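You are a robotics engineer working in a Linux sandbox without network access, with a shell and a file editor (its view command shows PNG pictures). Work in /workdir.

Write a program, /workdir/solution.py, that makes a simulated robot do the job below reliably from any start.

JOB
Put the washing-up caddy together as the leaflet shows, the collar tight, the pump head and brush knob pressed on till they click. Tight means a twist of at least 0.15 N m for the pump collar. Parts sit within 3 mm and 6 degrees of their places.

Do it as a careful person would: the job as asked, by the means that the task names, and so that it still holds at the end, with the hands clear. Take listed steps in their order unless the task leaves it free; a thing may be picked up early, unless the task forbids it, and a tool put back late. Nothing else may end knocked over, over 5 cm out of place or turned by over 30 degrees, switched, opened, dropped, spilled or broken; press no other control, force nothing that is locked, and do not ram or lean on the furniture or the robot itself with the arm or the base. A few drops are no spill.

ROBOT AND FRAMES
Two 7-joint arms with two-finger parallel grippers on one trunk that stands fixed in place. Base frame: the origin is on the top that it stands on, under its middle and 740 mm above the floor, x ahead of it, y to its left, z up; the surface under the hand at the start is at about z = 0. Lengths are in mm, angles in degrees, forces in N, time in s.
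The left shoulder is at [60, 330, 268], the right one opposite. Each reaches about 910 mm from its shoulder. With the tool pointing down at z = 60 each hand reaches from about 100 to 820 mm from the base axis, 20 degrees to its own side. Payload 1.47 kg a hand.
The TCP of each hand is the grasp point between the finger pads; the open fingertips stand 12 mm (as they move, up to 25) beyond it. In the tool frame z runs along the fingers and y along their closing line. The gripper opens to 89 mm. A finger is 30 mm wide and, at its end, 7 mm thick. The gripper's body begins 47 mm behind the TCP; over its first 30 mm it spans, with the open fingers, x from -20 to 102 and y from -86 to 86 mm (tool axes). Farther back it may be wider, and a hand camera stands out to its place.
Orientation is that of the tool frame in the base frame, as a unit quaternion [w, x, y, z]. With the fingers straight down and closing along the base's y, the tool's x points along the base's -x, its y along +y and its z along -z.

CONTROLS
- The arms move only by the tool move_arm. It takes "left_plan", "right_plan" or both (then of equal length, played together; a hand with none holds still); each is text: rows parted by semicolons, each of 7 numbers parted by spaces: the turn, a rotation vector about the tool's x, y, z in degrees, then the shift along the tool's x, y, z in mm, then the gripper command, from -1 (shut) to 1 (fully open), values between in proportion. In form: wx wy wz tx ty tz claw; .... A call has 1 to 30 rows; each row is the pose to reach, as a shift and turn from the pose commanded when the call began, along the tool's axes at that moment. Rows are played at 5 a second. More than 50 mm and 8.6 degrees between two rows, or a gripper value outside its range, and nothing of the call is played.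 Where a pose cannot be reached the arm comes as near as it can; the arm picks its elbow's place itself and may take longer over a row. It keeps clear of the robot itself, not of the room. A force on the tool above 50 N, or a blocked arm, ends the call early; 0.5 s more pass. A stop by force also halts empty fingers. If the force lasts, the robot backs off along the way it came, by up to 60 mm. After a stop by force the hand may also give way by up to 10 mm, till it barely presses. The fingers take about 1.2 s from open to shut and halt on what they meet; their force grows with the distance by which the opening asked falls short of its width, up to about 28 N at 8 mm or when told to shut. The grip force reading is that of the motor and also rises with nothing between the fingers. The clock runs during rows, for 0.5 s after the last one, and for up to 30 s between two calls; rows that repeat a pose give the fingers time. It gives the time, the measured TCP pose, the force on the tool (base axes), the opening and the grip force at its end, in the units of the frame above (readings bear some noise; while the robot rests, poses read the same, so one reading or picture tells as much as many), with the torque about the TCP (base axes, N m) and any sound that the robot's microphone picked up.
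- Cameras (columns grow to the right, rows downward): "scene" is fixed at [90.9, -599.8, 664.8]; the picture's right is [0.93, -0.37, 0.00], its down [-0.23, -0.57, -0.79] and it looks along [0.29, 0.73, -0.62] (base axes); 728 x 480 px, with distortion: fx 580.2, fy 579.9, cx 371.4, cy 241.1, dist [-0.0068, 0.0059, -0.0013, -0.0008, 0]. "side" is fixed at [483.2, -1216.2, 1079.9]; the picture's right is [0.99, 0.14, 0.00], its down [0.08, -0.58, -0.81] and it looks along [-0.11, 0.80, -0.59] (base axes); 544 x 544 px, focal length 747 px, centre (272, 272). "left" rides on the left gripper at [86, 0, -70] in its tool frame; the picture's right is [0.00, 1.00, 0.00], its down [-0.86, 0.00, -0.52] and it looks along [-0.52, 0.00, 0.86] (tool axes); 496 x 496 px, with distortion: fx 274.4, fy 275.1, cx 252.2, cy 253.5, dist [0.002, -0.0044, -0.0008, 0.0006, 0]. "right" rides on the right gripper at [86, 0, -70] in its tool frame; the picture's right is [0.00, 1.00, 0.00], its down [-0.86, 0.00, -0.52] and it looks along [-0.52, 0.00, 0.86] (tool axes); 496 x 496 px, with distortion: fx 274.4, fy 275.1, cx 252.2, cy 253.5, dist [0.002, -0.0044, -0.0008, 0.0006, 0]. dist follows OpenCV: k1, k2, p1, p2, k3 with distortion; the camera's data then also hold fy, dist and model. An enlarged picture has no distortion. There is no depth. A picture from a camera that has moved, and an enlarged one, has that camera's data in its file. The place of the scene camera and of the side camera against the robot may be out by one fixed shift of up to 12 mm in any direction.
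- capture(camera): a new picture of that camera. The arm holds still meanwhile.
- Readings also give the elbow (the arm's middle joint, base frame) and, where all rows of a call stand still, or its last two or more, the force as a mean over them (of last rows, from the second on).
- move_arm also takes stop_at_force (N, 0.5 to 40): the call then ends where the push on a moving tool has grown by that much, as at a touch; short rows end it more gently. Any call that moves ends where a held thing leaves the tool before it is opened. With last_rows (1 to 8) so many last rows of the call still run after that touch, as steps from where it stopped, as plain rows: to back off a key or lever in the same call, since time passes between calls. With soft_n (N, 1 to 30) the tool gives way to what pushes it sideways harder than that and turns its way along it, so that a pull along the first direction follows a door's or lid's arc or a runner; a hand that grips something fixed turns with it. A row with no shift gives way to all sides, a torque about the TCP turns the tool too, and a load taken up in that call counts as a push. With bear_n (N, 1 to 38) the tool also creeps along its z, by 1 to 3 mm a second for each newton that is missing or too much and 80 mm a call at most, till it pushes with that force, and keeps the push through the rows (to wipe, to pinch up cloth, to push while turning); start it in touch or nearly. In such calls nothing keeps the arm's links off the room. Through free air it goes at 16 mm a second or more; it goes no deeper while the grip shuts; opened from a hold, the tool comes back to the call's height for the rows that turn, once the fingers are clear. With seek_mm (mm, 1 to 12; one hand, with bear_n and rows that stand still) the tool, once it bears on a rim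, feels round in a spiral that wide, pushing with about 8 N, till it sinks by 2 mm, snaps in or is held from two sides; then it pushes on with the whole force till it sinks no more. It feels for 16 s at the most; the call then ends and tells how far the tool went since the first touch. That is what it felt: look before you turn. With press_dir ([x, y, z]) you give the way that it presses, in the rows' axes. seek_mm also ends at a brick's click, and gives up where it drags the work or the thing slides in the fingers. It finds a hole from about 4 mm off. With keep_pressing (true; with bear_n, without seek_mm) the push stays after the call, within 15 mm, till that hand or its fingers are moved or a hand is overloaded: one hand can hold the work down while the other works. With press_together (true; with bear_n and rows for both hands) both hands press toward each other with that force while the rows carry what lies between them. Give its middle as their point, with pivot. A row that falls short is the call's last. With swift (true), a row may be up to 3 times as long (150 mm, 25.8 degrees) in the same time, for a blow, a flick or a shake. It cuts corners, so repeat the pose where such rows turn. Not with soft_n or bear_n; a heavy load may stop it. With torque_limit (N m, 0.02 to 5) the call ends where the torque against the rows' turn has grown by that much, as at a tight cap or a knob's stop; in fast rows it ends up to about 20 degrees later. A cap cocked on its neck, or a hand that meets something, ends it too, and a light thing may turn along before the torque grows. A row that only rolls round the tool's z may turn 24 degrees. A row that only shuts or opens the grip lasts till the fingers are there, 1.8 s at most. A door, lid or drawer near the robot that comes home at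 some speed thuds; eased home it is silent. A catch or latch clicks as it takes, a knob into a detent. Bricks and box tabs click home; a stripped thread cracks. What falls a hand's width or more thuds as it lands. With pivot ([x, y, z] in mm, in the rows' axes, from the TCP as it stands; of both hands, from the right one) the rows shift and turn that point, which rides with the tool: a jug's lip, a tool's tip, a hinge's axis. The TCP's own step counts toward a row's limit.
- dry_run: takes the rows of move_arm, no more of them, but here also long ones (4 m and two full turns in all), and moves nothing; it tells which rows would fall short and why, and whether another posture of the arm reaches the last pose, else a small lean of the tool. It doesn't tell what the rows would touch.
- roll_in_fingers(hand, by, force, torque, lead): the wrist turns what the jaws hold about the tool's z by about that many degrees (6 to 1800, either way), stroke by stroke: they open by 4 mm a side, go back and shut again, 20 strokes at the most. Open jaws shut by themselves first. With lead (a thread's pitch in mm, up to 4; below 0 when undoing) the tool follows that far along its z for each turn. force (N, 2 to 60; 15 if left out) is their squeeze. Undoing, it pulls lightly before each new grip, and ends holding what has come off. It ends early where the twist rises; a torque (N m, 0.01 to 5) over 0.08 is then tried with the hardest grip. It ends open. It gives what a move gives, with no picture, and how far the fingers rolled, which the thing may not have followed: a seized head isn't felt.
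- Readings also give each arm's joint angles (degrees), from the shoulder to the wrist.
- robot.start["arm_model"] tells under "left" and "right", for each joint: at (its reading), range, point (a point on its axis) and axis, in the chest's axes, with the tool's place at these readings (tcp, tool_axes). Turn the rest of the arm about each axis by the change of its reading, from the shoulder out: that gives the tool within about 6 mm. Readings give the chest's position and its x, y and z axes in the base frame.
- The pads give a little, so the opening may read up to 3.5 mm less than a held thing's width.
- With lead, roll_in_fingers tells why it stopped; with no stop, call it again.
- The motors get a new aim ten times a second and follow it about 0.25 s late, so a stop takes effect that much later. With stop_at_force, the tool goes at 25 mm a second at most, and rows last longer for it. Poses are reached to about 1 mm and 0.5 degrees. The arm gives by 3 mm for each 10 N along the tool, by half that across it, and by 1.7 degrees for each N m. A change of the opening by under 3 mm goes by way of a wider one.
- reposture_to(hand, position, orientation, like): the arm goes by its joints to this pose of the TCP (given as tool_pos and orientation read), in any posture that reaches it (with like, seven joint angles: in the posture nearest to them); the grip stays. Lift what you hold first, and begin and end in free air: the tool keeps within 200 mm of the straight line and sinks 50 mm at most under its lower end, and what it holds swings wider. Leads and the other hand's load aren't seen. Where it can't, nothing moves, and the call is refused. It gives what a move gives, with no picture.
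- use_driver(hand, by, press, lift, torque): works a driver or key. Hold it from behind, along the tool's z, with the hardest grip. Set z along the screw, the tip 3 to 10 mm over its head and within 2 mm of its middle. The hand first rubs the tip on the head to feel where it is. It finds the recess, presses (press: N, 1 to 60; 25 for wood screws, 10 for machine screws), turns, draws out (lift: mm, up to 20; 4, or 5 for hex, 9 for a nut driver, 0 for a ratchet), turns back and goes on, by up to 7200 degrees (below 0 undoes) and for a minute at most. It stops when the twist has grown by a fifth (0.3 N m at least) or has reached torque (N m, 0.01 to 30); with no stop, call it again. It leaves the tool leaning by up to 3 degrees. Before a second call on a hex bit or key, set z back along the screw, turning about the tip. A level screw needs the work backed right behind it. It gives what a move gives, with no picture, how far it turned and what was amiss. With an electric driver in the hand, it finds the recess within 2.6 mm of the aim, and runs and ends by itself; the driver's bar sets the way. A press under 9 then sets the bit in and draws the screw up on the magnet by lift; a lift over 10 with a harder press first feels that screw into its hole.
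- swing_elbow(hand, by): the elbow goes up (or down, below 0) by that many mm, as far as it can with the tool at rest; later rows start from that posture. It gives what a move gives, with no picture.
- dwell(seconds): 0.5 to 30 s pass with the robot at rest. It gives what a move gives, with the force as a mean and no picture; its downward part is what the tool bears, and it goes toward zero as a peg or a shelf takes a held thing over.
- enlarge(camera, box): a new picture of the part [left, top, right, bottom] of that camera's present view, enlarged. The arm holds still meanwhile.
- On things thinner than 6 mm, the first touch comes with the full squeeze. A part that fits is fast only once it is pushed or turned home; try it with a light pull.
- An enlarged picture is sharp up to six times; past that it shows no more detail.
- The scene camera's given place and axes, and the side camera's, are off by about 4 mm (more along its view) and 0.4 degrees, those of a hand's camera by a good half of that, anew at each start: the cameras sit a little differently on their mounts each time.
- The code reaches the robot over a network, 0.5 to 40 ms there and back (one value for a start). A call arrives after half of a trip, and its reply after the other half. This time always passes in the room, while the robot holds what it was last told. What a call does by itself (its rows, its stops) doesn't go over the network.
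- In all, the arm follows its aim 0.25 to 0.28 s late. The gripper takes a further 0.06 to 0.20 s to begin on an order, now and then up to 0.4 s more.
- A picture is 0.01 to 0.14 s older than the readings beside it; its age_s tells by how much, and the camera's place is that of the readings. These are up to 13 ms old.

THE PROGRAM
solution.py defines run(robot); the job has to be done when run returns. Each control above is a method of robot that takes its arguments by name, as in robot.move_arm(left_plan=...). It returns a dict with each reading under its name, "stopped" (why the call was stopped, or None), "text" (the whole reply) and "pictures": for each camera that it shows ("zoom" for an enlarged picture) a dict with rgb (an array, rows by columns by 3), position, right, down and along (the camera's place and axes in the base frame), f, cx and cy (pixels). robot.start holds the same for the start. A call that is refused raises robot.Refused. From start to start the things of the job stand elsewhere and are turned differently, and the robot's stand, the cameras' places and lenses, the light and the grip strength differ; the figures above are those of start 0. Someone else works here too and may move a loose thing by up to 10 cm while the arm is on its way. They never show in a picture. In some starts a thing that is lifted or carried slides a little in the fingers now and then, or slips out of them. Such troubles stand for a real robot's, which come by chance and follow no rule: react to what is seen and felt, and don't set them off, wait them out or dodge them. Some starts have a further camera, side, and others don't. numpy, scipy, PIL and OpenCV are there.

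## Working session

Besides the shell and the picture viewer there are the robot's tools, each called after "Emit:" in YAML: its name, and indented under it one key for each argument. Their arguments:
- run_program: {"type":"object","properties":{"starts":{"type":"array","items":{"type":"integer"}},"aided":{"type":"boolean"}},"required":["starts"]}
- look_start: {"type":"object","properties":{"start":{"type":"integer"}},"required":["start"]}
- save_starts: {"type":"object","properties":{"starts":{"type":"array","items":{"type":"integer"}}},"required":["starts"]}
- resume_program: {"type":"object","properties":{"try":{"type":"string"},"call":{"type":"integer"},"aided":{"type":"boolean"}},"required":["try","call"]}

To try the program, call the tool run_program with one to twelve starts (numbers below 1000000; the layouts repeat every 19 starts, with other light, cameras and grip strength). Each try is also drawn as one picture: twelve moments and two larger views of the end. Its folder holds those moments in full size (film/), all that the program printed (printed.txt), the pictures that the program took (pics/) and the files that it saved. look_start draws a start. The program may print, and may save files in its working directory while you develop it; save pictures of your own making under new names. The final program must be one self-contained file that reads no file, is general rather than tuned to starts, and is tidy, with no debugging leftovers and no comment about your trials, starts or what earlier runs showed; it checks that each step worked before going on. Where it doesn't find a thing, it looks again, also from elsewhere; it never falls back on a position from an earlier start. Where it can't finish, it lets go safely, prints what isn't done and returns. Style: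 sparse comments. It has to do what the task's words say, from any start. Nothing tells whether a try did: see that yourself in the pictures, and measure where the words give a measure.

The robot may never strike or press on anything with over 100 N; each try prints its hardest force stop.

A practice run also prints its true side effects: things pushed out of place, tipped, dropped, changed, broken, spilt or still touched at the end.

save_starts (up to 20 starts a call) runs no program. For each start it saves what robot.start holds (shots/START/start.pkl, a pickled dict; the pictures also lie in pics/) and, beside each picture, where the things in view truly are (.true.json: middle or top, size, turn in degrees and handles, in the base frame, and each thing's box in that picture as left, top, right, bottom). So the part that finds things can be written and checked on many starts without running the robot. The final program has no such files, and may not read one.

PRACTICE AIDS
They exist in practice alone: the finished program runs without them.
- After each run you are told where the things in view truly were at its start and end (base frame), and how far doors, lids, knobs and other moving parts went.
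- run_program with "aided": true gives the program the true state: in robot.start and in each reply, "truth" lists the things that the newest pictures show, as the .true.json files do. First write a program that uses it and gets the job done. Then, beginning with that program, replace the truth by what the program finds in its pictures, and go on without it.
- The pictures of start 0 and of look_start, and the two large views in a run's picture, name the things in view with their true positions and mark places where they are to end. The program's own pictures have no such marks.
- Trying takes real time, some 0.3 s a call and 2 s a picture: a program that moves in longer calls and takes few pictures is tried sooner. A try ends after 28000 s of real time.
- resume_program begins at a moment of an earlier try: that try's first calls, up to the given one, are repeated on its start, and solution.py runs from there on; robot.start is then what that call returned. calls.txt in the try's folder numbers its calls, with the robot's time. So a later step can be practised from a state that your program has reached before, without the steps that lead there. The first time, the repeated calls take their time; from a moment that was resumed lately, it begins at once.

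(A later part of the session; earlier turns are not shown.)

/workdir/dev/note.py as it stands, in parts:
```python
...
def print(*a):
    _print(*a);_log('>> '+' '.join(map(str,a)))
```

Emit:
run_program:
  starts: [145,112,113,114,115,116]

```text
start 145: the program ran to its end; ended at 1168 s after 518 calls; force stops 0; side effects: none; picture: runs/044_start145/film.png
truly, at the start (base frame, mm): caddy base middle [216.0, -76.0, 18.0], turned -45.0 degrees; square soap bottle middle [135.0, 243.0, 26.0], turned -60.0 degrees; soap pump middle [351.0, 133.0, 74.0], turned -92.0 degrees; sponge grate middle [231.0, -349.0, 40.0], turned 90.0 degrees; brush head middle [305.0, -276.0, 44.0], turned -88.0 degrees; cloth rail middle [371.0, -313.0, 67.0], turned 2.0 degrees; pump collar middle [230.0, 97.0, 23.0], turned -107.0 degrees; pump head middle [278.0, 305.0, 12.0], turned 97.0 degrees; brush knob middle [334.0, -358.0, 43.0], turned -76.0 degrees; leaflet middle [540.0, -129.0, 133.0], turned -93.0 degrees; rail packing middle [291.0, -316.0, 12.0], turned -88.0 degrees; pump packing middle [297.0, 174.0, 24.0], turned -92.0 degrees; yellow baby t-shirt middle [373.0, -529.0, 23.0], its own corners (two of the hem, then the upper outer ends) [[429.0, -578.0, 35.0], [277.0, -580.0, 2.0], [359.0, -434.0, 1.0], [448.0, -561.0, 27.0]], the middle of its top edge [440.0, -575.0, 2.0], 25% lying open
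truly, at the end (base frame, mm): caddy base middle [215.0, -76.0, 18.0], turned -45.0 degrees; square soap bottle middle [153.0, -26.0, 59.0], turned -45.0 degrees; soap pump middle [153.0, -26.0, 77.0], turned -126.0 degrees; sponge grate middle [209.0, -83.0, 37.0], turned 135.0 degrees; brush head middle [266.0, -138.0, 43.0], turned -90.0 degrees; cloth rail middle [264.0, -71.0, 76.0], turned 45.0 degrees; pump collar middle [153.0, -26.0, 103.0], turned -121.0 degrees; pump head middle [159.0, -33.0, 136.0], turned -47.0 degrees; brush knob middle [266.0, -138.0, 73.0], turned -136.0 degrees; yellow baby t-shirt middle [373.0, -529.0, 23.0], its own corners (two of the hem, then the upper outer ends) [[429.0, -578.0, 35.0], [277.0, -580.0, 2.0], [359.0, -434.0, 1.0], [448.0, -561.0, 27.0]], the middle of its top edge [440.0, -575.0, 2.0], 25% lying open; red baby t-shirt middle [373.0, 417.0, 20.0], its own corners (two of the hem, then the upper outer ends) [[329.0, 438.0, 1.0], [361.0, 434.0, 2.0], [311.0, 447.0, 3.0], [404.0, 363.0, 1.0]], the middle of its top edge [380.0, 486.0, 2.0], 28% lying open; rail packing middle [291.0, -316.0, 12.0], turned -88.0 degrees
The caddy is put together.

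start 112: the program ran to its end; ended at 893 s after 496 calls; force stops 0; side effects: none; picture: runs/044_start112/film.png
truly, at the start (base frame, mm): caddy base middle [240.0, -28.0, 18.0], turned 4.0 degrees; square soap bottle middle [443.0, 156.0, 48.0], turned 145.0 degrees; soap pump middle [388.0, 242.0, 74.0], turned -93.0 degrees; sponge grate middle [299.0, -232.0, 40.0], turned -90.0 degrees; brush head middle [379.0, -192.0, 44.0], turned -90.0 degrees; cloth rail middle [444.0, -231.0, 67.0], turned 0.0 degrees; pump collar middle [438.0, 233.0, 23.0], turned -177.0 degrees; pump head middle [225.0, 131.0, 12.0], turned 138.0 degrees; brush knob middle [394.0, -276.0, 43.0], turned 150.0 degrees; rail packing middle [364.0, -232.0, 12.0], turned -90.0 degrees; leaflet middle [615.0, 30.0, 133.0], turned -90.0 degrees; pump packing middle [336.0, 285.0, 24.0], turned -93.0 degrees; yellow baby t-shirt middle [423.0, -429.0, 23.0], its own corners (two of the hem, then the upper outer ends) [[479.0, -478.0, 35.0], [327.0, -480.0, 2.0], [409.0, -334.0, 1.0], [498.0, -461.0, 27.0]], the middle of its top edge [490.0, -475.0, 2.0], 25% lying open
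truly, at the end (base frame, mm): caddy base middle [240.0, -28.0, 18.0], turned 4.0 degrees; square soap bottle middle [161.0, -43.0, 59.0], turned -176.0 degrees; soap pump middle [160.0, -43.0, 77.0], turned -102.0 degrees; sponge grate middle [241.0, -36.0, 37.0], turned -176.0 degrees; brush head middle [320.0, -32.0, 43.0], turned -72.0 degrees; cloth rail middle [267.0, 14.0, 76.0], turned 94.0 degrees; pump collar middle [161.0, -43.0, 103.0], turned 84.0 degrees; pump head middle [170.0, -42.0, 136.0], turned 3.0 degrees; brush knob middle [320.0, -32.0, 73.0], turned 152.0 degrees; red baby t-shirt middle [423.0, 517.0, 20.0], its own corners (two of the hem, then the upper outer ends) [[379.0, 538.0, 1.0], [411.0, 534.0, 2.0], [361.0, 547.0, 3.0], [453.0, 463.0, 1.0]], the middle of its top edge [430.0, 586.0, 2.0], 28% lying open; yellow baby t-shirt middle [423.0, -429.0, 23.0], its own corners (two of the hem, then the upper outer ends) [[479.0, -478.0, 35.0], [327.0, -480.0, 2.0], [409.0, -334.0, 1.0], [498.0, -461.0, 27.0]], the middle of its top edge [490.0, -475.0, 2.0], 25% lying open; pump packing middle [335.0, 285.0, 24.0], turned -93.0 degrees
The caddy is put together.

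start 113: the program ran to its end; ended at 666 s after 330 calls; force stops 0; side effects: none; picture: runs/044_start113/film.png
truly, at the start (base frame, mm): caddy base middle [212.0, 24.0, 18.0], turned 169.0 degrees; square soap bottle middle [150.0, 270.0, 48.0], turned -128.0 degrees; soap pump middle [361.0, 230.0, 74.0], turned -90.0 degrees; sponge grate middle [217.0, -231.0, 40.0], turned -91.0 degrees; brush head middle [296.0, -212.0, 44.0], turned 73.0 degrees; cloth rail middle [362.0, -235.0, 67.0], turned -1.0 degrees; pump collar middle [383.0, -1.0, 9.0], turned -157.0 degrees; pump head middle [265.0, 207.0, 26.0], turned -13.0 degrees; brush knob middle [296.0, -273.0, 43.0], turned -91.0 degrees; leaflet middle [535.0, 51.0, 133.0], turned -89.0 degrees; yellow baby t-shirt middle [373.0, -430.0, 23.0], its own corners (two of the hem, then the upper outer ends) [[429.0, -478.0, 35.0], [277.0, -480.0, 2.0], [359.0, -334.0, 1.0], [448.0, -461.0, 27.0]], the middle of its top edge [439.0, -475.0, 2.0], 25% lying open; pump packing middle [305.0, 270.0, 24.0], turned -90.0 degrees; rail packing middle [282.0, -233.0, 12.0], turned -91.0 degrees; red baby t-shirt middle [373.0, 517.0, 20.0], its own corners (two of the hem, then the upper outer ends) [[329.0, 538.0, 1.0], [361.0, 534.0, 2.0], [311.0, 547.0, 3.0], [404.0, 463.0, 1.0]], the middle of its top edge [381.0, 586.0, 2.0], 28% lying open
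truly, at the end (base frame, mm): caddy base middle [212.0, 24.0, 18.0], turned 169.0 degrees; square soap bottle middle [292.0, 18.0, 59.0], turned -11.0 degrees; soap pump middle [292.0, 18.0, 77.0], turned -87.0 degrees; sponge grate middle [214.0, 33.0, 37.0], turned -11.0 degrees; brush head middle [136.0, 49.0, 43.0], turned 61.0 degrees; cloth rail middle [176.0, -8.0, 76.0], turned 80.0 degrees; pump collar middle [292.0, 18.0, 103.0], turned 117.0 degrees; pump head middle [283.0, 20.0, 137.0], turned 169.0 degrees; brush knob middle [136.0, 49.0, 73.0], turned -90.0 degrees; red baby t-shirt middle [373.0, 517.0, 20.0], its own corners (two of the hem, then the upper outer ends) [[329.0, 538.0, 1.0], [361.0, 534.0, 2.0], [311.0, 547.0, 3.0], [404.0, 463.0, 1.0]], the middle of its top edge [381.0, 586.0, 2.0], 28% lying open; yellow baby t-shirt middle [373.0, -430.0, 23.0], its own corners (two of the hem, then the upper outer ends) [[429.0, -478.0, 35.0], [277.0, -480.0, 2.0], [359.0, -334.0, 1.0], [448.0, -461.0, 27.0]], the middle of its top edge [439.0, -475.0, 2.0], 25% lying open; pump packing middle [304.0, 270.0, 24.0], turned -90.0 degrees
Trying again: the bottle is not where it was
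The caddy is put together.

start 114: the program ran to its end; ended at 607 s after 304 calls; force stops 0; side effects: none; picture: runs/044_start114/film.png
truly, at the start (base frame, mm): caddy base middle [212.0, 70.0, 18.0], turned 131.0 degrees; square soap bottle middle [464.0, 155.0, 48.0], turned 136.0 degrees; soap pump middle [410.0, 280.0, 74.0], turned -90.0 degrees; sponge grate middle [308.0, -220.0, 40.0], turned -84.0 degrees; brush head middle [386.0, -136.0, 44.0], turned -94.0 degrees; cloth rail middle [448.0, -180.0, 67.0], turned -4.0 degrees; pump collar middle [401.0, 416.0, 16.0], turned 165.0 degrees; pump head middle [285.0, 442.0, 12.0], turned -94.0 degrees; brush knob middle [390.0, -234.0, 43.0], turned 160.0 degrees; pump packing middle [355.0, 320.0, 24.0], turned -90.0 degrees; rail packing middle [369.0, -175.0, 12.0], turned -94.0 degrees; leaflet middle [615.0, 80.0, 133.0], turned -90.0 degrees; red baby t-shirt middle [423.0, 567.0, 20.0], its own corners (two of the hem, then the upper outer ends) [[379.0, 588.0, 1.0], [411.0, 584.0, 2.0], [361.0, 597.0, 3.0], [453.0, 513.0, 1.0]], the middle of its top edge [430.0, 636.0, 2.0], 28% lying open; yellow baby t-shirt middle [423.0, -379.0, 23.0], its own corners (two of the hem, then the upper outer ends) [[479.0, -428.0, 35.0], [327.0, -430.0, 2.0], [409.0, -284.0, 1.0], [498.0, -411.0, 27.0]], the middle of its top edge [490.0, -425.0, 2.0], 25% lying open
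truly, at the end (base frame, mm): caddy base middle [212.0, 70.0, 18.0], turned 131.0 degrees; square soap bottle middle [272.0, 16.0, 59.0], turned 131.0 degrees; soap pump middle [272.0, 16.0, 77.0], turned -138.0 degrees; sponge grate middle [220.0, 76.0, 37.0], turned -49.0 degrees; brush head middle [167.0, 136.0, 43.0], turned -67.0 degrees; cloth rail middle [165.0, 69.0, 76.0], turned 41.0 degrees; pump collar middle [272.0, 16.0, 103.0], turned -156.0 degrees; pump head middle [266.0, 24.0, 137.0], turned 130.0 degrees; brush knob middle [167.0, 136.0, 73.0], turned 157.0 degrees; red baby t-shirt middle [423.0, 567.0, 20.0], its own corners (two of the hem, then the upper outer ends) [[379.0, 588.0, 1.0], [411.0, 584.0, 2.0], [361.0, 597.0, 3.0], [453.0, 513.0, 1.0]], the middle of its top edge [430.0, 636.0, 2.0], 28% lying open; yellow baby t-shirt middle [423.0, -379.0, 23.0], its own corners (two of the hem, then the upper outer ends) [[479.0, -428.0, 35.0], [327.0, -430.0, 2.0], [409.0, -284.0, 1.0], [498.0, -411.0, 27.0]], the middle of its top edge [490.0, -425.0, 2.0], 25% lying open; pump packing middle [355.0, 320.0, 24.0], turned -90.0 degrees
Trying again: the collar is not where it was
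The caddy is put together.

start 115: the program ran to its end; ended at 626 s after 311 calls; force stops 0; side effects: none; picture: runs/044_start115/film.png
truly, at the start (base frame, mm): caddy base middle [217.0, -26.0, 18.0], turned -170.0 degrees; square soap bottle middle [338.0, 326.0, 62.0], turned -179.0 degrees; soap pump middle [360.0, 230.0, 74.0], turned -90.0 degrees; sponge grate middle [236.0, -219.0, 40.0], turned -86.0 degrees; brush head middle [313.0, -174.0, 44.0], turned -86.0 degrees; cloth rail middle [381.0, -209.0, 67.0], turned 4.0 degrees; pump collar middle [253.0, 193.0, 23.0], turned 91.0 degrees; pump head middle [307.0, 268.0, 26.0], turned 172.0 degrees; brush knob middle [319.0, -253.0, 43.0], turned -86.0 degrees; leaflet middle [548.0, 72.0, 133.0], turned -94.0 degrees; rail packing middle [301.0, -214.0, 12.0], turned -86.0 degrees; pump packing middle [305.0, 270.0, 24.0], turned -90.0 degrees; yellow baby t-shirt middle [373.0, -429.0, 23.0], its own corners (two of the hem, then the upper outer ends) [[429.0, -478.0, 35.0], [277.0, -480.0, 2.0], [359.0, -334.0, 1.0], [448.0, -461.0, 27.0]], the middle of its top edge [440.0, -475.0, 2.0], 25% lying open
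truly, at the end (base frame, mm): caddy base middle [217.0, -26.0, 18.0], turned -170.0 degrees; square soap bottle middle [294.0, -3.0, 59.0], turned 100.0 degrees; soap pump middle [293.0, -2.0, 77.0], turned -102.0 degrees; sponge grate middle [214.0, -17.0, 37.0], turned -170.0 degrees; brush head middle [137.0, -32.0, 43.0], turned -89.0 degrees; cloth rail middle [195.0, -70.0, 76.0], turned -80.0 degrees; pump collar middle [294.0, -3.0, 103.0], turned -2.0 degrees; pump head middle [284.0, -4.0, 137.0], turned -171.0 degrees; brush knob middle [137.0, -32.0, 73.0], turned -88.0 degrees; red baby t-shirt middle [373.0, 517.0, 20.0], its own corners (two of the hem, then the upper outer ends) [[329.0, 538.0, 1.0], [361.0, 534.0, 2.0], [311.0, 547.0, 3.0], [403.0, 463.0, 1.0]], the middle of its top edge [380.0, 586.0, 2.0], 28% lying open; yellow baby t-shirt middle [373.0, -429.0, 23.0], its own corners (two of the hem, then the upper outer ends) [[429.0, -478.0, 35.0], [277.0, -480.0, 2.0], [359.0, -334.0, 1.0], [448.0, -461.0, 27.0]], the middle of its top edge [440.0, -475.0, 2.0], 25% lying open; pump packing middle [305.0, 270.0, 24.0], turned -90.0 degrees
The caddy is put together.

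start 116: the program ran to its end; ended at 641 s after 310 calls; force stops 0; side effects: none; picture: runs/044_start116/film.png
truly, at the start (base frame, mm): caddy base middle [330.0, -13.0, 18.0], turned -87.0 degrees; square soap bottle middle [152.0, 173.0, 48.0], turned 6.0 degrees; soap pump middle [369.0, 189.0, 74.0], turned -92.0 degrees; sponge grate middle [257.0, -280.0, 40.0], turned 21.0 degrees; brush head middle [354.0, -205.0, 44.0], turned 54.0 degrees; cloth rail middle [408.0, -259.0, 67.0], turned 2.0 degrees; pump collar middle [307.0, 365.0, 9.0], turned -15.0 degrees; pump head middle [217.0, -72.0, 12.0], turned 134.0 degrees; brush knob middle [345.0, -302.0, 43.0], turned -88.0 degrees; leaflet middle [558.0, 56.0, 133.0], turned -87.0 degrees; pump packing middle [316.0, 232.0, 24.0], turned -92.0 degrees; rail packing middle [328.0, -263.0, 12.0], turned -88.0 degrees; red baby t-shirt middle [373.0, 467.0, 20.0], its own corners (two of the hem, then the upper outer ends) [[329.0, 488.0, 1.0], [361.0, 484.0, 2.0], [311.0, 497.0, 3.0], [404.0, 413.0, 1.0]], the middle of its top edge [380.0, 536.0, 2.0], 28% lying open
truly, at the end (base frame, mm): caddy base middle [330.0, -13.0, 18.0], turned -87.0 degrees; square soap bottle middle [317.0, 67.0, 59.0], turned -87.0 degrees; soap pump middle [317.0, 67.0, 77.0], turned -91.0 degrees; sponge grate middle [321.0, -12.0, 37.0], turned -87.0 degrees; brush head middle [324.0, -92.0, 43.0], turned 12.0 degrees; cloth rail middle [369.0, -40.0, 76.0], turned -177.0 degrees; pump collar middle [317.0, 67.0, 103.0], turned -118.0 degrees; pump head middle [317.0, 57.0, 136.0], turned -87.0 degrees; brush knob middle [324.0, -92.0, 73.0], turned -87.0 degrees; yellow baby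 t-shirt middle [373.0, -479.0, 23.0], its own corners (two of the hem, then the upper outer ends) [[429.0, -528.0, 35.0], [277.0, -530.0, 2.0], [359.0, -384.0, 1.0], [448.0, -511.0, 27.0]], the middle of its top edge [440.0, -525.0, 2.0], 25% lying open; red baby t-shirt middle [373.0, 467.0, 20.0], its own corners (two of the hem, then the upper outer ends) [[329.0, 488.0, 1.0], [361.0, 484.0, 2.0], [311.0, 497.0, 3.0], [404.0, 413.0, 1.0]], the middle of its top edge [380.0, 536.0, 2.0], 28% lying open; rail packing middle [329.0, -262.0, 12.0], turned -88.0 degrees
The caddy is put together.
```

```bash
cd /workdir; cat dev/ends.py; for s in 145 112 113 114 115 116; do echo "== $s"; grep -E "parent base|in hand grate|hand over|>>|refused|sweep" runs/044_start$s/notes.txt | cut -c1-130; echo "pecks: $(grep -E 'lowered' runs/044_start$s/notes.txt | awk '{print $5}' | uniq -c | tr -s ' \n' ' ')"; done
```

```text
import numpy as np
P=[('bottle',-80,-9.3,59,0,90),('pump',-80,-9.3,77.25,0,0),('grate',0,-9.3,37.25,0,180),('brush',80,-9.3,43,0,0),('rail',30,37.7,75.4,90,180),('collar',-80,-9.3,103.5,0,0),('head',-70.65,-9.3,136.7,0,360),('knob',80,-9.3,72.5,0,0)]
for l in open('/workdir/dev/ends.txt'):
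    if l[0]=='#': continue
    g=[np.array(x.split(),float) for x in l.split('|')];n,bx,by,a=g[0];c,s=np.cos(np.radians(a)),np.sin(np.radians(a));o=[]
    for (name,x,y,z,yaw,per),v in zip(P,g[1:]):
        d=np.linalg.norm(v[:3]-[bx+c*x-s*y,by+s*x+c*y,z]);r=abs((v[3]-a-yaw+per/2)%per-per/2) if per else 0
        o.append((d,r,name))
    print(int(n),'worst %.1f mm (%s), %.0f deg (%s)'%(max(o)[0],max(o)[2],*max(o,key=lambda t:t[1])[1:]))
== 145
#40 c259 1672s hand over bottle 0.08 [440.  -92.3 288.2] z[  0  92 -38] x180 right w51.4 tilt0 c147
#42 c281 1715s parent base 0.65 d[ 0.5 -1.   0. ] r[-0.  0. -0.]
#64 c367 2001s hand over pump head 6.00 [442.4  94.3 199. ] z[   0 -100    0] x0 left w22 tilt0 c190
#73 c416 2123s parent base 0.62 d[-0.3  0.9  0. ] r[-0.  0. -0.]
#74 c416 2123s in hand grate 0.64 d[-0.5 -0.6 -0.2] r[-0.5  0.5  0. ]
#79 c446 2184s parent base 0.64 d[-0.4  1.2 -0. ] r[0. 0. 0.]
#91 c500 2297s parent base 0.75 d[-0.  -0.8 -0. ] r[-0.  0. -0.]
>> The caddy is put together.
pecks:  1 bottle 1 pump 1 collar 1 pump 1 grate 1 brush 1 knob 1 rail 
== 112
#29 c286 877s parent base 0.61 d[ 0.1 -0.3  0. ] r[-0.  0. -0.]
#58 c401 1258s parent base 0.61 d[-0.2  0.3  0. ] r[0. 0. 0.]
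#59 c401 1258s in hand grate 0.56 d[-1.   0.5 -0.4] r[ 0.9  0.1 -0. ]
#64 c427 1313s parent base 0.59 d[-0.2 -0.2  0. ] r[ 0. -0. -0.]
#76 c478 1415s parent base 0.73 d[ 0.1 -0.1  0. ] r[0. 0. 0.]
>> The caddy is put together.
pecks:  1 bottle 1 pump 1 collar 1 pump 1 grate 1 brush 1 knob 1 rail 
== 113
>> Trying again: the bottle is not where it was
# c85 refused left [ 54. -14.  13. 139.  62.  24.  59.] it found no way there; nothing moved
# c85 refused left [ 71. -21.   6. 143.  87.   5.  74.] it found no way there; nothing moved
#19 c99 544s parent base 0.67 d[ 0.4 -0.4  0. ] r[ 0. -0.  0.]
#48 c219 976s parent base 0.61 d[-0.3  0.2 -0. ] r[ 0. -0. -0.]
#49 c219 976s in hand grate 0.69 d[ 0.3  0.1 -0.8] r[-0.5  0.1  0. ]
#54 c252 1060s parent base 0.73 d[0.4 0.1 0. ] r[0. 0. 0.]
#66 c305 1184s parent base 0.78 d[-0.4 -0.1 -0. ] r[-0. -0. -0.]
>> The caddy is put together.
pecks:  1 bottle 1 pump 1 collar 1 pump 1 grate 1 brush 1 knob 1 rail 
== 114
#15 c71 385s parent base 0.66 d[-0.4 -0.2  0. ] r[0. 0. 0.]
>> Trying again: the collar is not where it was
#48 c198 869s parent base 0.61 d[ 0.3 -0.2  0. ] r[ 0. -0. -0.]
#49 c198 869s in hand grate 0.64 d[-0.7 -0.2 -0.4] r[-0.3  0.4 -0. ]
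#54 c229 939s parent base 0.63 d[-0.3  0.3  0. ] r[0. 0. 0.]
#66 c285 1072s parent base 0.75 d[0.1 0.  0. ] r[ 0. -0. -0.]
>> The caddy is put together.
pecks:  1 bottle 1 pump 1 collar 1 pump 1 grate 1 brush 1 knob 1 rail 
== 115
#15 c71 368s parent base 0.64 d[-0.2  0.3 -0. ] r[-0.  0.  0.]
#17 c80 388s parent base 0.67 d[-0.  0. -0.] r[-0.  0.  0.]
#47 c190 804s parent base 0.62 d[ 0.3 -0.3  0. ] r[ 0.  0. -0.]
#48 c190 805s in hand grate 0.64 d[-0.   0.9 -0. ] r[-0.8 -0.1 -0. ]
# c210 refused right [  42.  -84.    4.  109. -140.  -76.  136.] it found no way there; nothing moved
#53 c221 892s parent base 0.65 d[0.1 0.2 0. ] r[ 0. -0.  0.]
#65 c287 1053s parent base 0.75 d[ 0.3 -0.  -0. ] r[ 0. -0. -0.]
>> The caddy is put together.
pecks:  1 bottle 1 pump 2 collar 1 pump 1 grate 1 brush 1 knob 1 rail 
== 116
#16 c76 467s parent base 0.77 d[0.1 0.1 0. ] r[ 0.  0. -0.]
#28 c116 606s hand over collar 48.97 [477.9 -82.1 208. ] z[-40  88 -26] x-61 right w32.2 tilt30 c141
#47 c206 958s parent base 0.68 d[ 0.1 -0.3  0. ] r[-0. -0.  0.]
#48 c206 959s in hand grate 0.71 d[ 0.6 -0.4 -0. ] r[-0.  -0.1  0. ]
#53 c231 1012s parent base 0.64 d[-0.4  0.6 -0. ] r[0. 0. 0.]
#65 c285 1125s parent base 0.78 d[ 0.3 -0.6 -0. ] r[-0.  0.  0.]
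>> The caddy is put together.
pecks:  1 bottle 1 pump 1 collar 1 pump 1 grate 1 brush 1 knob 1 rail 
```

```bash
cd /workdir && head -42 runs/044_start145/notes.txt | cut -c1-140; echo; head -30 runs/044_start112/notes.txt | cut -c1-140
```

```text
#0 c31 70s search leaflet 0.77 [ 538.1 -130.9    0. ] z[  0   0 100] x-93
#1 c31 73s search base 0.57 [210.4 -75.1   0. ] z[  0   0 100] x-45
#2 c55 129s calibrated base 0.22 [215.3 -75.9   0. ] z[  0   0 100] x-45[array([ 1. , -0.2,  0.5, -2.3,  3.3, -1.9]), array([ 0.4,  0.1,  3.
#3 c55 138s search pump packing 0.70 [296.4 173.8  -0. ] z[  0   0 100] x-91
#4 c55 145s search rail packing 0.71 [ 290.1 -316.3   -0. ] z[  0   0 100] x92
#5 c55 157s search bottle 0.77 [176.4 266.6  25.7] z[-87 -49   0] x-88
#6 c63 230s confirm bottle 0.78 [176.8 266.8  25.7] z[-87 -49   0] x47
#7 c63 259s search pump 0.63 [350.2 132.5  18. ] z[  0   0 100] x-3
#8 c63 284s search collar 0.76 [229.2  97.   14. ] z[  0   0 100] x0
#9 c63 331s search pump head 0.70 [278.7 295.2  23. ] z[   0    0 -100] x98
#10 c70 387s confirm pump head 0.68 [279.1 295.1  23. ] z[   0    0 -100] x98
#11 c70 398s search grate 0.66 [ 230.2 -349.5   24. ] z[  0   0 100] x90
#12 c70 422s search brush head 0.55 [ 303.6 -275.7   24. ] z[  0   0 100] x2
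#13 c70 450s search knob 0.46 [ 331.9 -357.9   24. ] z[  0   0 100] x-0
#14 c77 490s confirm knob 0.43 [ 333.5 -357.2   24. ] z[  0   0 100] x1
#15 c77 511s search knob 0.29 [ 233.5 -325.8   32.4] z[ 21 -31  93] x104
#16 c82 546s confirm knob 0.21 [ 206.6 -337.7   42.1] z[99 14  0] x-1
#17 c82 612s search knob 0.47 [ 331.9 -358.    24. ] z[  0   0 100] x-1
#18 c87 653s confirm knob 0.44 [ 334.1 -357.3   24. ] z[  0   0 100] x-1
#19 c87 653s search knob 0.30 [ 437.7 -222.7   30.7] z[-83   0 -56] x180
#20 c93 682s confirm knob 0.15 [ 398.1 -238.7   19.2] z[100   5  -7] x-47
#21 c135 967s search knob 0.48 [ 333.5 -358.4   24. ] z[  0   0 100] x-1
#22 c141 1008s confirm knob 0.42 [ 333.9 -357.7   24. ] z[  0   0 100] x0
#23 c141 1008s search knob 0.32 [184.2 -44.2  23.5] z[-66  69  29] x-46
#24 c147 1039s confirm knob 0.20 [174.6 -35.5  41.7] z[-58  59 -56] x134
#25 c147 1199s search knob 0.30 [ 451.3 -513.8   22. ] z[-84  12  53] x-14
#26 c153 1231s confirm knob 0.25 [ 424.  -530.5   10.6] z[81  9 58] x175
#27 c153 1231s search knob 0.29 [316.  401.7  13.3] z[-19 -22  96] x63
#28 c159 1251s confirm knob 0.16 [312.6 405.   18.2] z[-6 -9 99] x57
#29 c184 1320s search knob 0.49 [ 332.5 -357.7   24. ] z[  0   0 100] x2
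#30 c190 1354s confirm knob 0.44 [ 333.8 -357.4   24. ] z[  0   0 100] x3
#31 c190 1354s search knob 0.30 [ 438.4 -221.    30.7] z[-83   4 -56] x177
#32 c195 1372s confirm knob 0.21 [ 398.9 -244.8   17.7] z[100   4   1] x94
#33 c195 1453s search knob 0.28 [ 438.5 -257.7   28.5] z[-90   6 -44] x-176
#34 c200 1488s confirm knob 0.21 [ 399.2 -257.9   18.1] z[100   2   0] x-179
#35 c241 1588s search knob 0.50 [ 333.5 -357.5   24. ] z[  0   0 100] x-1
#36 c247 1623s confirm knob 0.41 [ 334.3 -357.6   24. ] z[  0   0 100] x0
#37 c247 1626s search rail 0.64 [ 371.6 -314.8    4. ] z[  0   0 100] x2
#38 c247 1634s pick bottle 134.47 [213.5 287.5  90.3] z[-62 -35 -71] x-151 left w51.4 tilt135 c166
#39 c253 1652s take bottle 0.75 [177.8 266.3  25.7] z[-87 -49   0] x37
#40 c259 1672s hand over bottle 0.08 [440.  -92.3 288.2] z[  0  92 -38] x180 right w51.4 tilt0 c147
#41 c264 1679s in hand bottle 0.73 d[-0.  -0.4  0.8] r[ 0.1  0.  -0. ]

#0 c31 73s search leaflet 0.69 [616.7  31.    0. ] z[  0   0 100] x-91
#1 c31 74s search base 0.47 [243.9 -25.3   0. ] z[  0   0 100] x4
#2 c37 92s confirm base 0.39 [240.9 -24.2  -0. ] z[  0   0 100] x4
#3 c80 168s search base 0.61 [239.2 -28.7  -0. ] z[  0   0 100] x4
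#4 c87 193s confirm base 0.45 [239.  -23.8  -0. ] z[  0   0 100] x4
#5 c114 254s search base 0.44 [243.8 -25.6   0. ] z[  0   0 100] x4
#6 c120 279s confirm base 0.39 [239.7 -26.1  -0. ] z[  0   0 100] x3
#7 c163 346s search base 0.62 [238.9 -28.8  -0. ] z[  0   0 100] x4
#8 c170 368s confirm base 0.46 [238.6 -24.   -0. ] z[  0   0 100] x4
#9 c192 420s calibrated base 0.14 [240. -27.  -0.] z[  0   0 100] x4[array([ 1.6, -0.3, -6.9,  0.1,  0.2,  1.5]), array([-0.8,  0.1, -2.1, -
#10 c192 443s search pump packing 0.65 [335.8 285.2  -0. ] z[  0   0 100] x-93
#11 c192 454s search rail packing 0.68 [ 363.4 -231.3   -0. ] z[  0   0 100] x90
#12 c192 466s search bottle 0.71 [443.2 156.3   0. ] z[  0   0 100] x55
#13 c192 473s search pump 0.30 [243.6  24.1   2.6] z[-99  -8  10] x4
#14 c202 522s confirm pump 0.12 [225.3  28.4  37.6] z[-98 -16  10] x9
#15 c202 522s search pump 0.27 [229.9 -82.4  37.6] z[-100    1   10] x-0
#16 c211 555s confirm pump 0.12 [227.7 -83.2  32.1] z[-98   6  19] x-15
#17 c211 611s search pump 0.38 [231.6 148.3 105.2] z[  0 -28 -96] x-84
#18 c220 656s confirm pump 0.20 [225.9 138.5 107. ] z[  7 -16 -98] x-87
#19 c262 733s search pump 0.69 [387.9 242.1  18. ] z[  0   0 100] x-0
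#20 c269 766s confirm pump 0.59 [388.1 241.9  18. ] z[  0   0 100] x-3
#21 c269 776s search collar 0.75 [437.7 233.4  14. ] z[  0   0 100] x0
#22 c269 799s search pump head 0.68 [231.6 124.4   0. ] z[  0   0 100] x138
#23 c269 804s search grate 0.73 [ 298.7 -231.3   24. ] z[  0   0 100] x90
#24 c269 812s search brush head 0.54 [ 378.  -191.1   24. ] z[  0   0 100] x1
#25 c269 823s search knob 0.52 [ 394.  -275.2   24. ] z[  0   0 100] x2
#26 c269 827s search rail 0.71 [ 443.3 -231.1    4. ] z[  0   0 100] x0
#27 c269 828s pick bottle 0.08 [443.2 156.3 147.9] z[   0    0 -100] x-125 left w51.4 tilt0 c16
#28 c272 849s take bottle 0.70 [443.3 156.2   0. ] z[  0   0 100] x55
#29 c286 877s parent base 0.61 d[ 0.1 -0.3  0. ] r[-0.  0. -0.]
```

```bash
cd /workdir && grep -h calibrated runs/0[2-4]*/notes.txt | python -c "
import sys,re,numpy as np
M=np.array([np.array(m.split(','),float) for l in sys.stdin for m in re.findall(r'array\(\[(.*?)\]',l)]);print(len(M),M.std(0).round(2),np.abs(M).max(0))"
for p in base knob "brush head" grate rail pump collar "pump head" bottle leaflet "pump packing" "rail packing"; do echo -n "$p: "; grep -hE "confirm $p [0-9]" runs/03[0-9]*/notes.txt runs/04*/notes.txt | sed -E "s/.*confirm $p ([0-9.]+).*/\1/" | sort -n | uniq -c | awk '{printf "%s%s ", $2, ($1>1?"x"$1:"")}'; echo; done; echo; grep -hE "take knob" runs/03[0-9]*/notes.txt runs/04*/notes.txt | awk '{print $6}' | sort -n | tr '\n' ' '; echo;  grep -hE "in hand knob" runs/03[0-9]*/notes.txt runs/04*/notes.txt | awk '{print $7}' | sort -n | tr '\n' ' '; grep knob runs/044_start145/notes.txt | tail -8; python dev/st.py 044_start145 14 36
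```

```text
126 [1.19 1.21 2.98 1.64 1.59 1.55] [3.9 3.2 7.6 5.5 5.1 4.2]
base: 0.20 0.35 0.37 0.39x2 0.40 0.45 0.46 
knob: 0.13 0.15 0.16 0.18 0.20 0.21x4 0.22 0.23 0.25x2 0.26 0.27 0.28x2 0.30x5 0.31x3 0.33x3 0.34 0.35x2 0.36x3 0.39x2 0.40 0.41x5 0.42x2 0.43x2 0.44x3 0.45 0.46x2 0.47x2 0.48 0.49 0.50x2 0.51 0.52 0.54 
brush head: 0.51 0.55 0.56x2 0.60 0.61 0.65 0.69 
grate: 0.17 0.57 0.59 0.61 0.65x2 0.66 0.67x4 
rail: 0.10 0.12 0.13 0.15x3 0.16 0.17x3 0.18x4 0.19 0.20 0.21 0.22x2 0.23 0.25x2 0.26 0.27x3 0.28 0.30x2 0.32 0.33x3 0.34x2 0.36x3 0.37 0.40x2 0.43 0.45 0.48 0.49 0.51 0.53 0.54 0.56 0.58x2 0.64 0.66x2 0.67 0.68x5 0.69x2 0.70x3 0.71x3 0.72x2 0.73x2 0.74 0.75 0.76 
pump: 0.12x2 0.15x2 0.18x3 0.20x2 0.21 0.22 0.23 0.50 0.59 0.68x3 0.71x3 0.72x8 0.73x7 0.74x4 0.75x3 0.76 0.77x2 
collar: 0.60 0.65 0.69 0.74 0.75x2 0.76x2 0.77x3 0.79x2 0.81 0.83 
pump head: 0.16x2 0.17 0.21 0.25 0.27 0.35 0.41 0.57 0.61x2 0.62 0.64 0.65 0.67x2 0.68 0.69 0.71 0.72 0.73 0.74x2 
bottle: 0.12 0.51 0.53 0.64 0.65 0.66 0.68x2 0.69x2 0.70 0.71x3 0.72x4 0.74x2 0.76x3 0.77 0.78x2 0.79 
leaflet: 
pump packing: 
rail packing: 

0.37 0.41 0.46 0.46 0.46 0.46 0.47 0.47 0.47 0.47 0.48 0.49 0.49 0.50 0.50 0.50 0.51 0.51 0.51 0.52 0.52 0.52 0.53 0.53 0.53 0.53 0.53 0.53 0.53 0.54 0.54 0.54 0.54 0.54 0.54 0.55 0.55 0.56 0.56 0.56 0.56 0.56 0.56 0.57 0.57 0.57 0.57 0.58 0.58 0.59 0.59 0.60 0.65 
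0.41 0.47 0.47 0.48 0.49 0.49 0.50 0.51 0.51 0.52 0.52 0.52 0.52 0.52 0.52 0.53 0.53 0.53 0.54 0.54 0.54 0.54 0.54 0.55 0.55 0.56 0.56 0.56 0.56 0.56 0.56 0.56 0.57 0.58 0.58 0.58 0.58 0.58 0.59 0.59 0.59 0.60 0.60 0.61 0.63 0.64 0.80 #35 c241 1588s search knob 0.50 [ 333.5 -357.5   24. ] z[  0   0 100] x-1
#36 c247 1623s confirm knob 0.41 [ 334.3 -357.6   24. ] z[  0   0 100] x0
#83 c452 2198s pick knob 0.00 [ 334.3 -357.6  163.7] z[   0    0 -100] x-165 right w36 tilt0 c39
#84 c460 2212s take knob 0.46 [ 333.6 -357.5   24. ] z[  0   0 100] x1
#86 c475 2250s in hand knob 0.49 d[-0.1  0.2  0.4] r[-0.1  0.4  0. ]
#87 c477 2256s lowered knob 0.72 d[0.3 0.7 0.7] r[-0.1 -0.1  0.1] heard: snap
#88 c481 2263s verify knob 0.55 d[0.1 0.3 0.1] r[-0.6  1.2  0. ]
#96 c516 2339s verify knob 0.55 d[1.  1.8 0.2] r[ 0.4  0.  -0. ]
```

View /workdir/v/n.png

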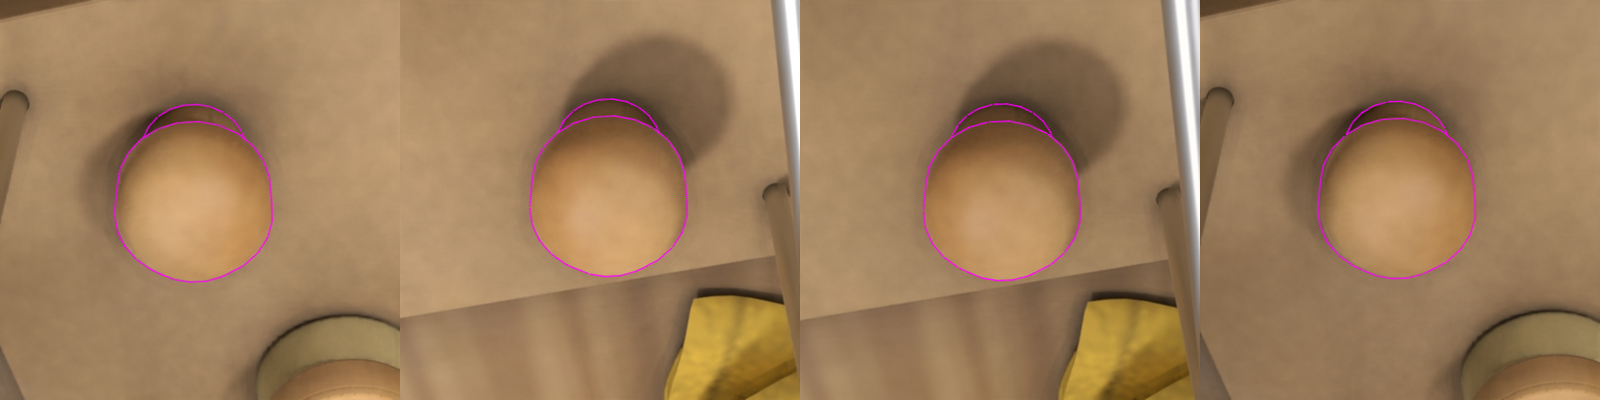

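```bash
cd /workdir && grep -E "confirm knob" runs/03[0-9]*/notes.txt runs/04*/notes.txt | sed -E 's/runs.([0-9]+_start[0-9]+).notes.txt:/\1 /' | cut -c1-110 | while read r n rest; do k=${n#\#}; [ -f runs/$r/n$k.pkl ] && e=+ || e=-; echo "$e $r $n $rest"; done; ls runs/*/n*.pkl | cut -d/ -f2 | uniq -c | tr -s ' \n' ' '; df -h /workdir | tail -1
```

```text
+ 032_start39 #66 c350 1178s confirm knob 0.44 [ 290.  -166.6   24. ] z[  0   0 100] x-1
+ 032_start39 #68 c356 1200s confirm knob 0.34 [225.2   8.4  51.7] z[ 17 -81 -56] x-78
+ 032_start39 #70 c405 1383s confirm knob 0.48 [ 290.3 -166.5   24. ] z[  0   0 100] x-1
+ 032_start41 #73 c365 1167s confirm knob 0.50 [ 375.4 -243.9   24. ] z[  0   0 100] x1
+ 032_start42 #67 c310 993s confirm knob 0.30 [270.9 -20.   34.3] z[ 3 89 46] x-90
+ 032_start42 #69 c316 1013s confirm knob 0.26 [239.8  11.3  34.7] z[-1 61 80] x-92
+ 032_start42 #71 c364 1169s confirm knob 0.49 [170.1 -96.2  -0. ] z[  0   0 100] x1
+ 032_start43 #86 c424 1430s confirm knob 0.30 [ 365.9 -222.    24. ] z[  0   0 100] x1
+ 032_start43 #88 c430 1444s confirm knob 0.18 [ 498.2 -117.3   30. ] z[-80  -5 -60] x-174
+ 032_start43 #90 c436 1472s confirm knob 0.13 [277.  -64.1  47.5] z[70 65 29] x-137
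+ 032_start43 #92 c484 1613s confirm knob 0.28 [ 366.2 -220.8   24. ] z[  0   0 100] x1
+ 032_start43 #94 c491 1626s confirm knob 0.25 [315.6  -1.5  51.6] z[-77 -30 -56] x-159
+ 032_start43 #96 c497 1762s confirm knob 0.31 [341.3 -22.6  33.1] z[-80 -47  37] x31
+ 032_start43 #98 c530 1897s confirm knob 0.33 [ 366.5 -220.9   22.8] z[ -2   0 100] x-1
+ 032_start43 #100 c536 1914s confirm knob 0.30 [331.9 -30.2  52.6] z[-73 -39 -56] x-148
+ 032_start43 #102 c542 1995s confirm knob 0.30 [309.1  -4.5  54. ] z[-66 -33 -67] x-157
+ 032_start43 #104 c548 2006s confirm knob 0.33 [310.5  -0.4  54.9] z[-65 -38 -66] x-162
+ 032_start43 #106 c559 2025s confirm knob 0.41 [ 366.1 -220.6   24. ] z[  0   0 100] x-1
+ 032_start43 #110 c576 2050s confirm knob 0.42 [ 317.9 -206.9   22.9] z[ -1   1 100] x3
+ 032_start43 #112 c624 2172s confirm knob 0.39 [ 316.8 -207.5   24. ] z[  0   0 100] x-0
+ 032_start43 #114 c631 2185s confirm knob 0.35 [329.2 -27.9  54. ] z[-69 -39 -60] x-152
+ 032_start43 #116 c637 2305s confirm knob 0.36 [323.4   6.3  33.3] z[-76 -42  50] x27
+ 032_start43 #118 c670 2404s confirm knob 0.36 [ 317.  -207.4   24. ] z[  0   0 100] x1
+ 032_start43 #120 c676 2414s confirm knob 0.28 [317.5 -39.7  57.6] z[-41 -24 -88] x-139
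+ 032_start43 #122 c682 2514s confirm knob 0.35 [310.4   0.1  54.7] z[-65 -38 -66] x-156
+ 032_start43 #124 c689 2533s confirm knob 0.30 [289.8 -16.4  54.9] z[ 60  48 -64] x31
+ 032_start43 #126 c699 2557s confirm knob 0.41 [ 317.3 -207.    24. ] z[  0   0 100] x2
+ 033_start48 #13 c70 340s confirm knob 0.39 [ 341.6 -160.3   25.1] z[  5   3 100] x-15
+ 033_start48 #15 c74 383s confirm knob 0.31 [ 279.8 -167.6   42.3] z[-18  25  95] x-76
+ 033_start48 #17 c79 403s confirm knob 0.27 [ 264.7 -129.2   54.7] z[-83  -3 -56] x-178
+ 033_start48 #19 c84 484s confirm knob 0.46 [ 342.1 -160.4   24. ] z[  0   0 100] x-0
+ 033_start48 #21 c91 508s confirm knob 0.23 [309.2 120.1  80.5] z[ -4 -77 -63] x-83
+ 033_start48 #23 c139 747s confirm knob 0.46 [ 342.2 -159.7   24. ] z[  0   0 100] x-1
+ 033_start48 #25 c144 768s confirm knob 0.22 [ 345.3 -377.9   30.7] z[ 30 -78 -56] x-69
+ 033_start48 #27 c150 924s confirm knob 0.31 [ 276.8 -136.4   41.6] z[-6 25 97] x-98
+ 033_start48 #29 c182 1042s confirm knob 0.50 [ 342.3 -160.1   24. ] z[  0   0 100] x-0
+ 033_start48 #83 c417 1807s confirm knob 0.51 [326.4 -70.4  24. ] z[  0   0 100] x-0
+ 033_start49 #74 c347 1387s confirm knob 0.54 [ 384.4 -121.1   30.7] z[-47 -68 -56] x-125
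+ 035_start56 #60 c252 839s confirm knob 0.52 [169.6 -91.3  12.5] z[95 11 29] x-173
+ 036_start66 #69 c292 1075s confirm knob 0.45 [ 326.3 -187.2   24. ] z[  0   0 100] x3
+ 036_start66 #71 c296 1138s confirm knob 0.43 [256.5 -32.5  58.6] z[-61  52  60] x-54
+ 036_start66 #73 c344 1326s confirm knob 0.40 [ 326.5 -187.4   24. ] z[  0   0 100] x2
+ 036_start66 #75 c351 1354s confirm knob 0.21 [365.4 442.2   4.3] z[-29 -17  94] x28
+ 036_start66 #77 c359 1536s confirm knob 0.41 [262.1   0.4  60.9] z[ 60 -51 -62] x-5
+ 036_start66 #79 c364 1574s confirm knob 0.41 [242.6 -28.3  61.9] z[ 57 -47 -67] x-24
+ 036_start66 #81 c397 1708s confirm knob 0.47 [ 326.4 -187.1   24. ] z[  0   0 100] x1
+ 036_start66 #83 c402 1745s confirm knob 0.36 [265.4 -48.8  56.2] z[-57  50 -66] x147
+ 036_start66 #85 c408 1880s confirm knob 0.33 [280.1 -16.5  51. ] z[ 67 -53  51] x149
+ 036_start66 #87 c417 1921s confirm knob 0.47 [ 326.3 -187.1   24. ] z[  0   0 100] x3
+ 044_start145 #14 c77 490s confirm knob 0.43 [ 333.5 -357.2   24. ] z[  0   0 100] x1
+ 044_start145 #16 c82 546s confirm knob 0.21 [ 206.6 -337.7   42.1] z[99 14  0] x-1
+ 044_start145 #18 c87 653s confirm knob 0.44 [ 334.1 -357.3   24. ] z[  0   0 100] x-1
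+ 044_start145 #20 c93 682s confirm knob 0.15 [ 398.1 -238.7   19.2] z[100   5  -7] x-47
+ 044_start145 #22 c141 1008s confirm knob 0.42 [ 333.9 -357.7   24. ] z[  0   0 100] x0
+ 044_start145 #24 c147 1039s confirm knob 0.20 [174.6 -35.5  41.7] z[-58  59 -56] x134
+ 044_start145 #26 c153 1231s confirm knob 0.25 [ 424.  -530.5   10.6] z[81  9 58] x175
+ 044_start145 #28 c159 1251s confirm knob 0.16 [312.6 405.   18.2] z[-6 -9 99] x57
+ 044_start145 #30 c190 1354s confirm knob 0.44 [ 333.8 -357.4   24. ] z[  0   0 100] x3
+ 044_start145 #32 c195 1372s confirm knob 0.21 [ 398.9 -244.8   17.7] z[100   4   1] x94
+ 044_start145 #34 c200 1488s confirm knob 0.21 [ 399.2 -257.9   18.1] z[100   2   0] x-179
+ 044_start145 #36 c247 1623s confirm knob 0.41 [ 334.3 -357.6   24. ] z[  0   0 100] x0
 10 018_start3 12 019_start3 32 021_start3 14 022_start3 9 024_start3 16 025_start3 3 026_start3 47 027_start0 38 027_start1 68 027_start10 42 027_start2 1 028_start12 38 028_start2 38 028_start5 45 028_start6 2 029_start12 39 029_start16 47 029_start18 14 029_start7 49 030_start12 39 030_start14 41 030_start17 40 030_start7 40 031_start11 37 031_start13 41 031_start15 39 031_start3 39 031_start31 41 031_start4 6 031_start8 46 031_start9 55 032_start38 44 032_start39 64 032_start40 48 032_start41 48 032_start42 85 032_start43 130 033_start44 57 033_start45 45 033_start46 48 033_start47 92 033_start48 74 033_start49 43 034_start50 39 034_start51 37 034_start52 37 034_start53 41 034_start54 37 034_start55 41 035_start56 40 035_start57 37 035_start58 43 035_start59 41 035_start60 39 035_start61 21 036_start62 53 036_start63 55 036_start64 46 036_start65 52 036_start66 24 036_start67 5 037_start62 7 038_start67 17 039_start63 19 042_start107 28 042_start126 10 043_start107 45 044_start112 39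 044_start113 39 044_start114 39 044_start115 39 044_start116 53 044_start145 /dev/vda        252G  8.6G   73G  11% /
```

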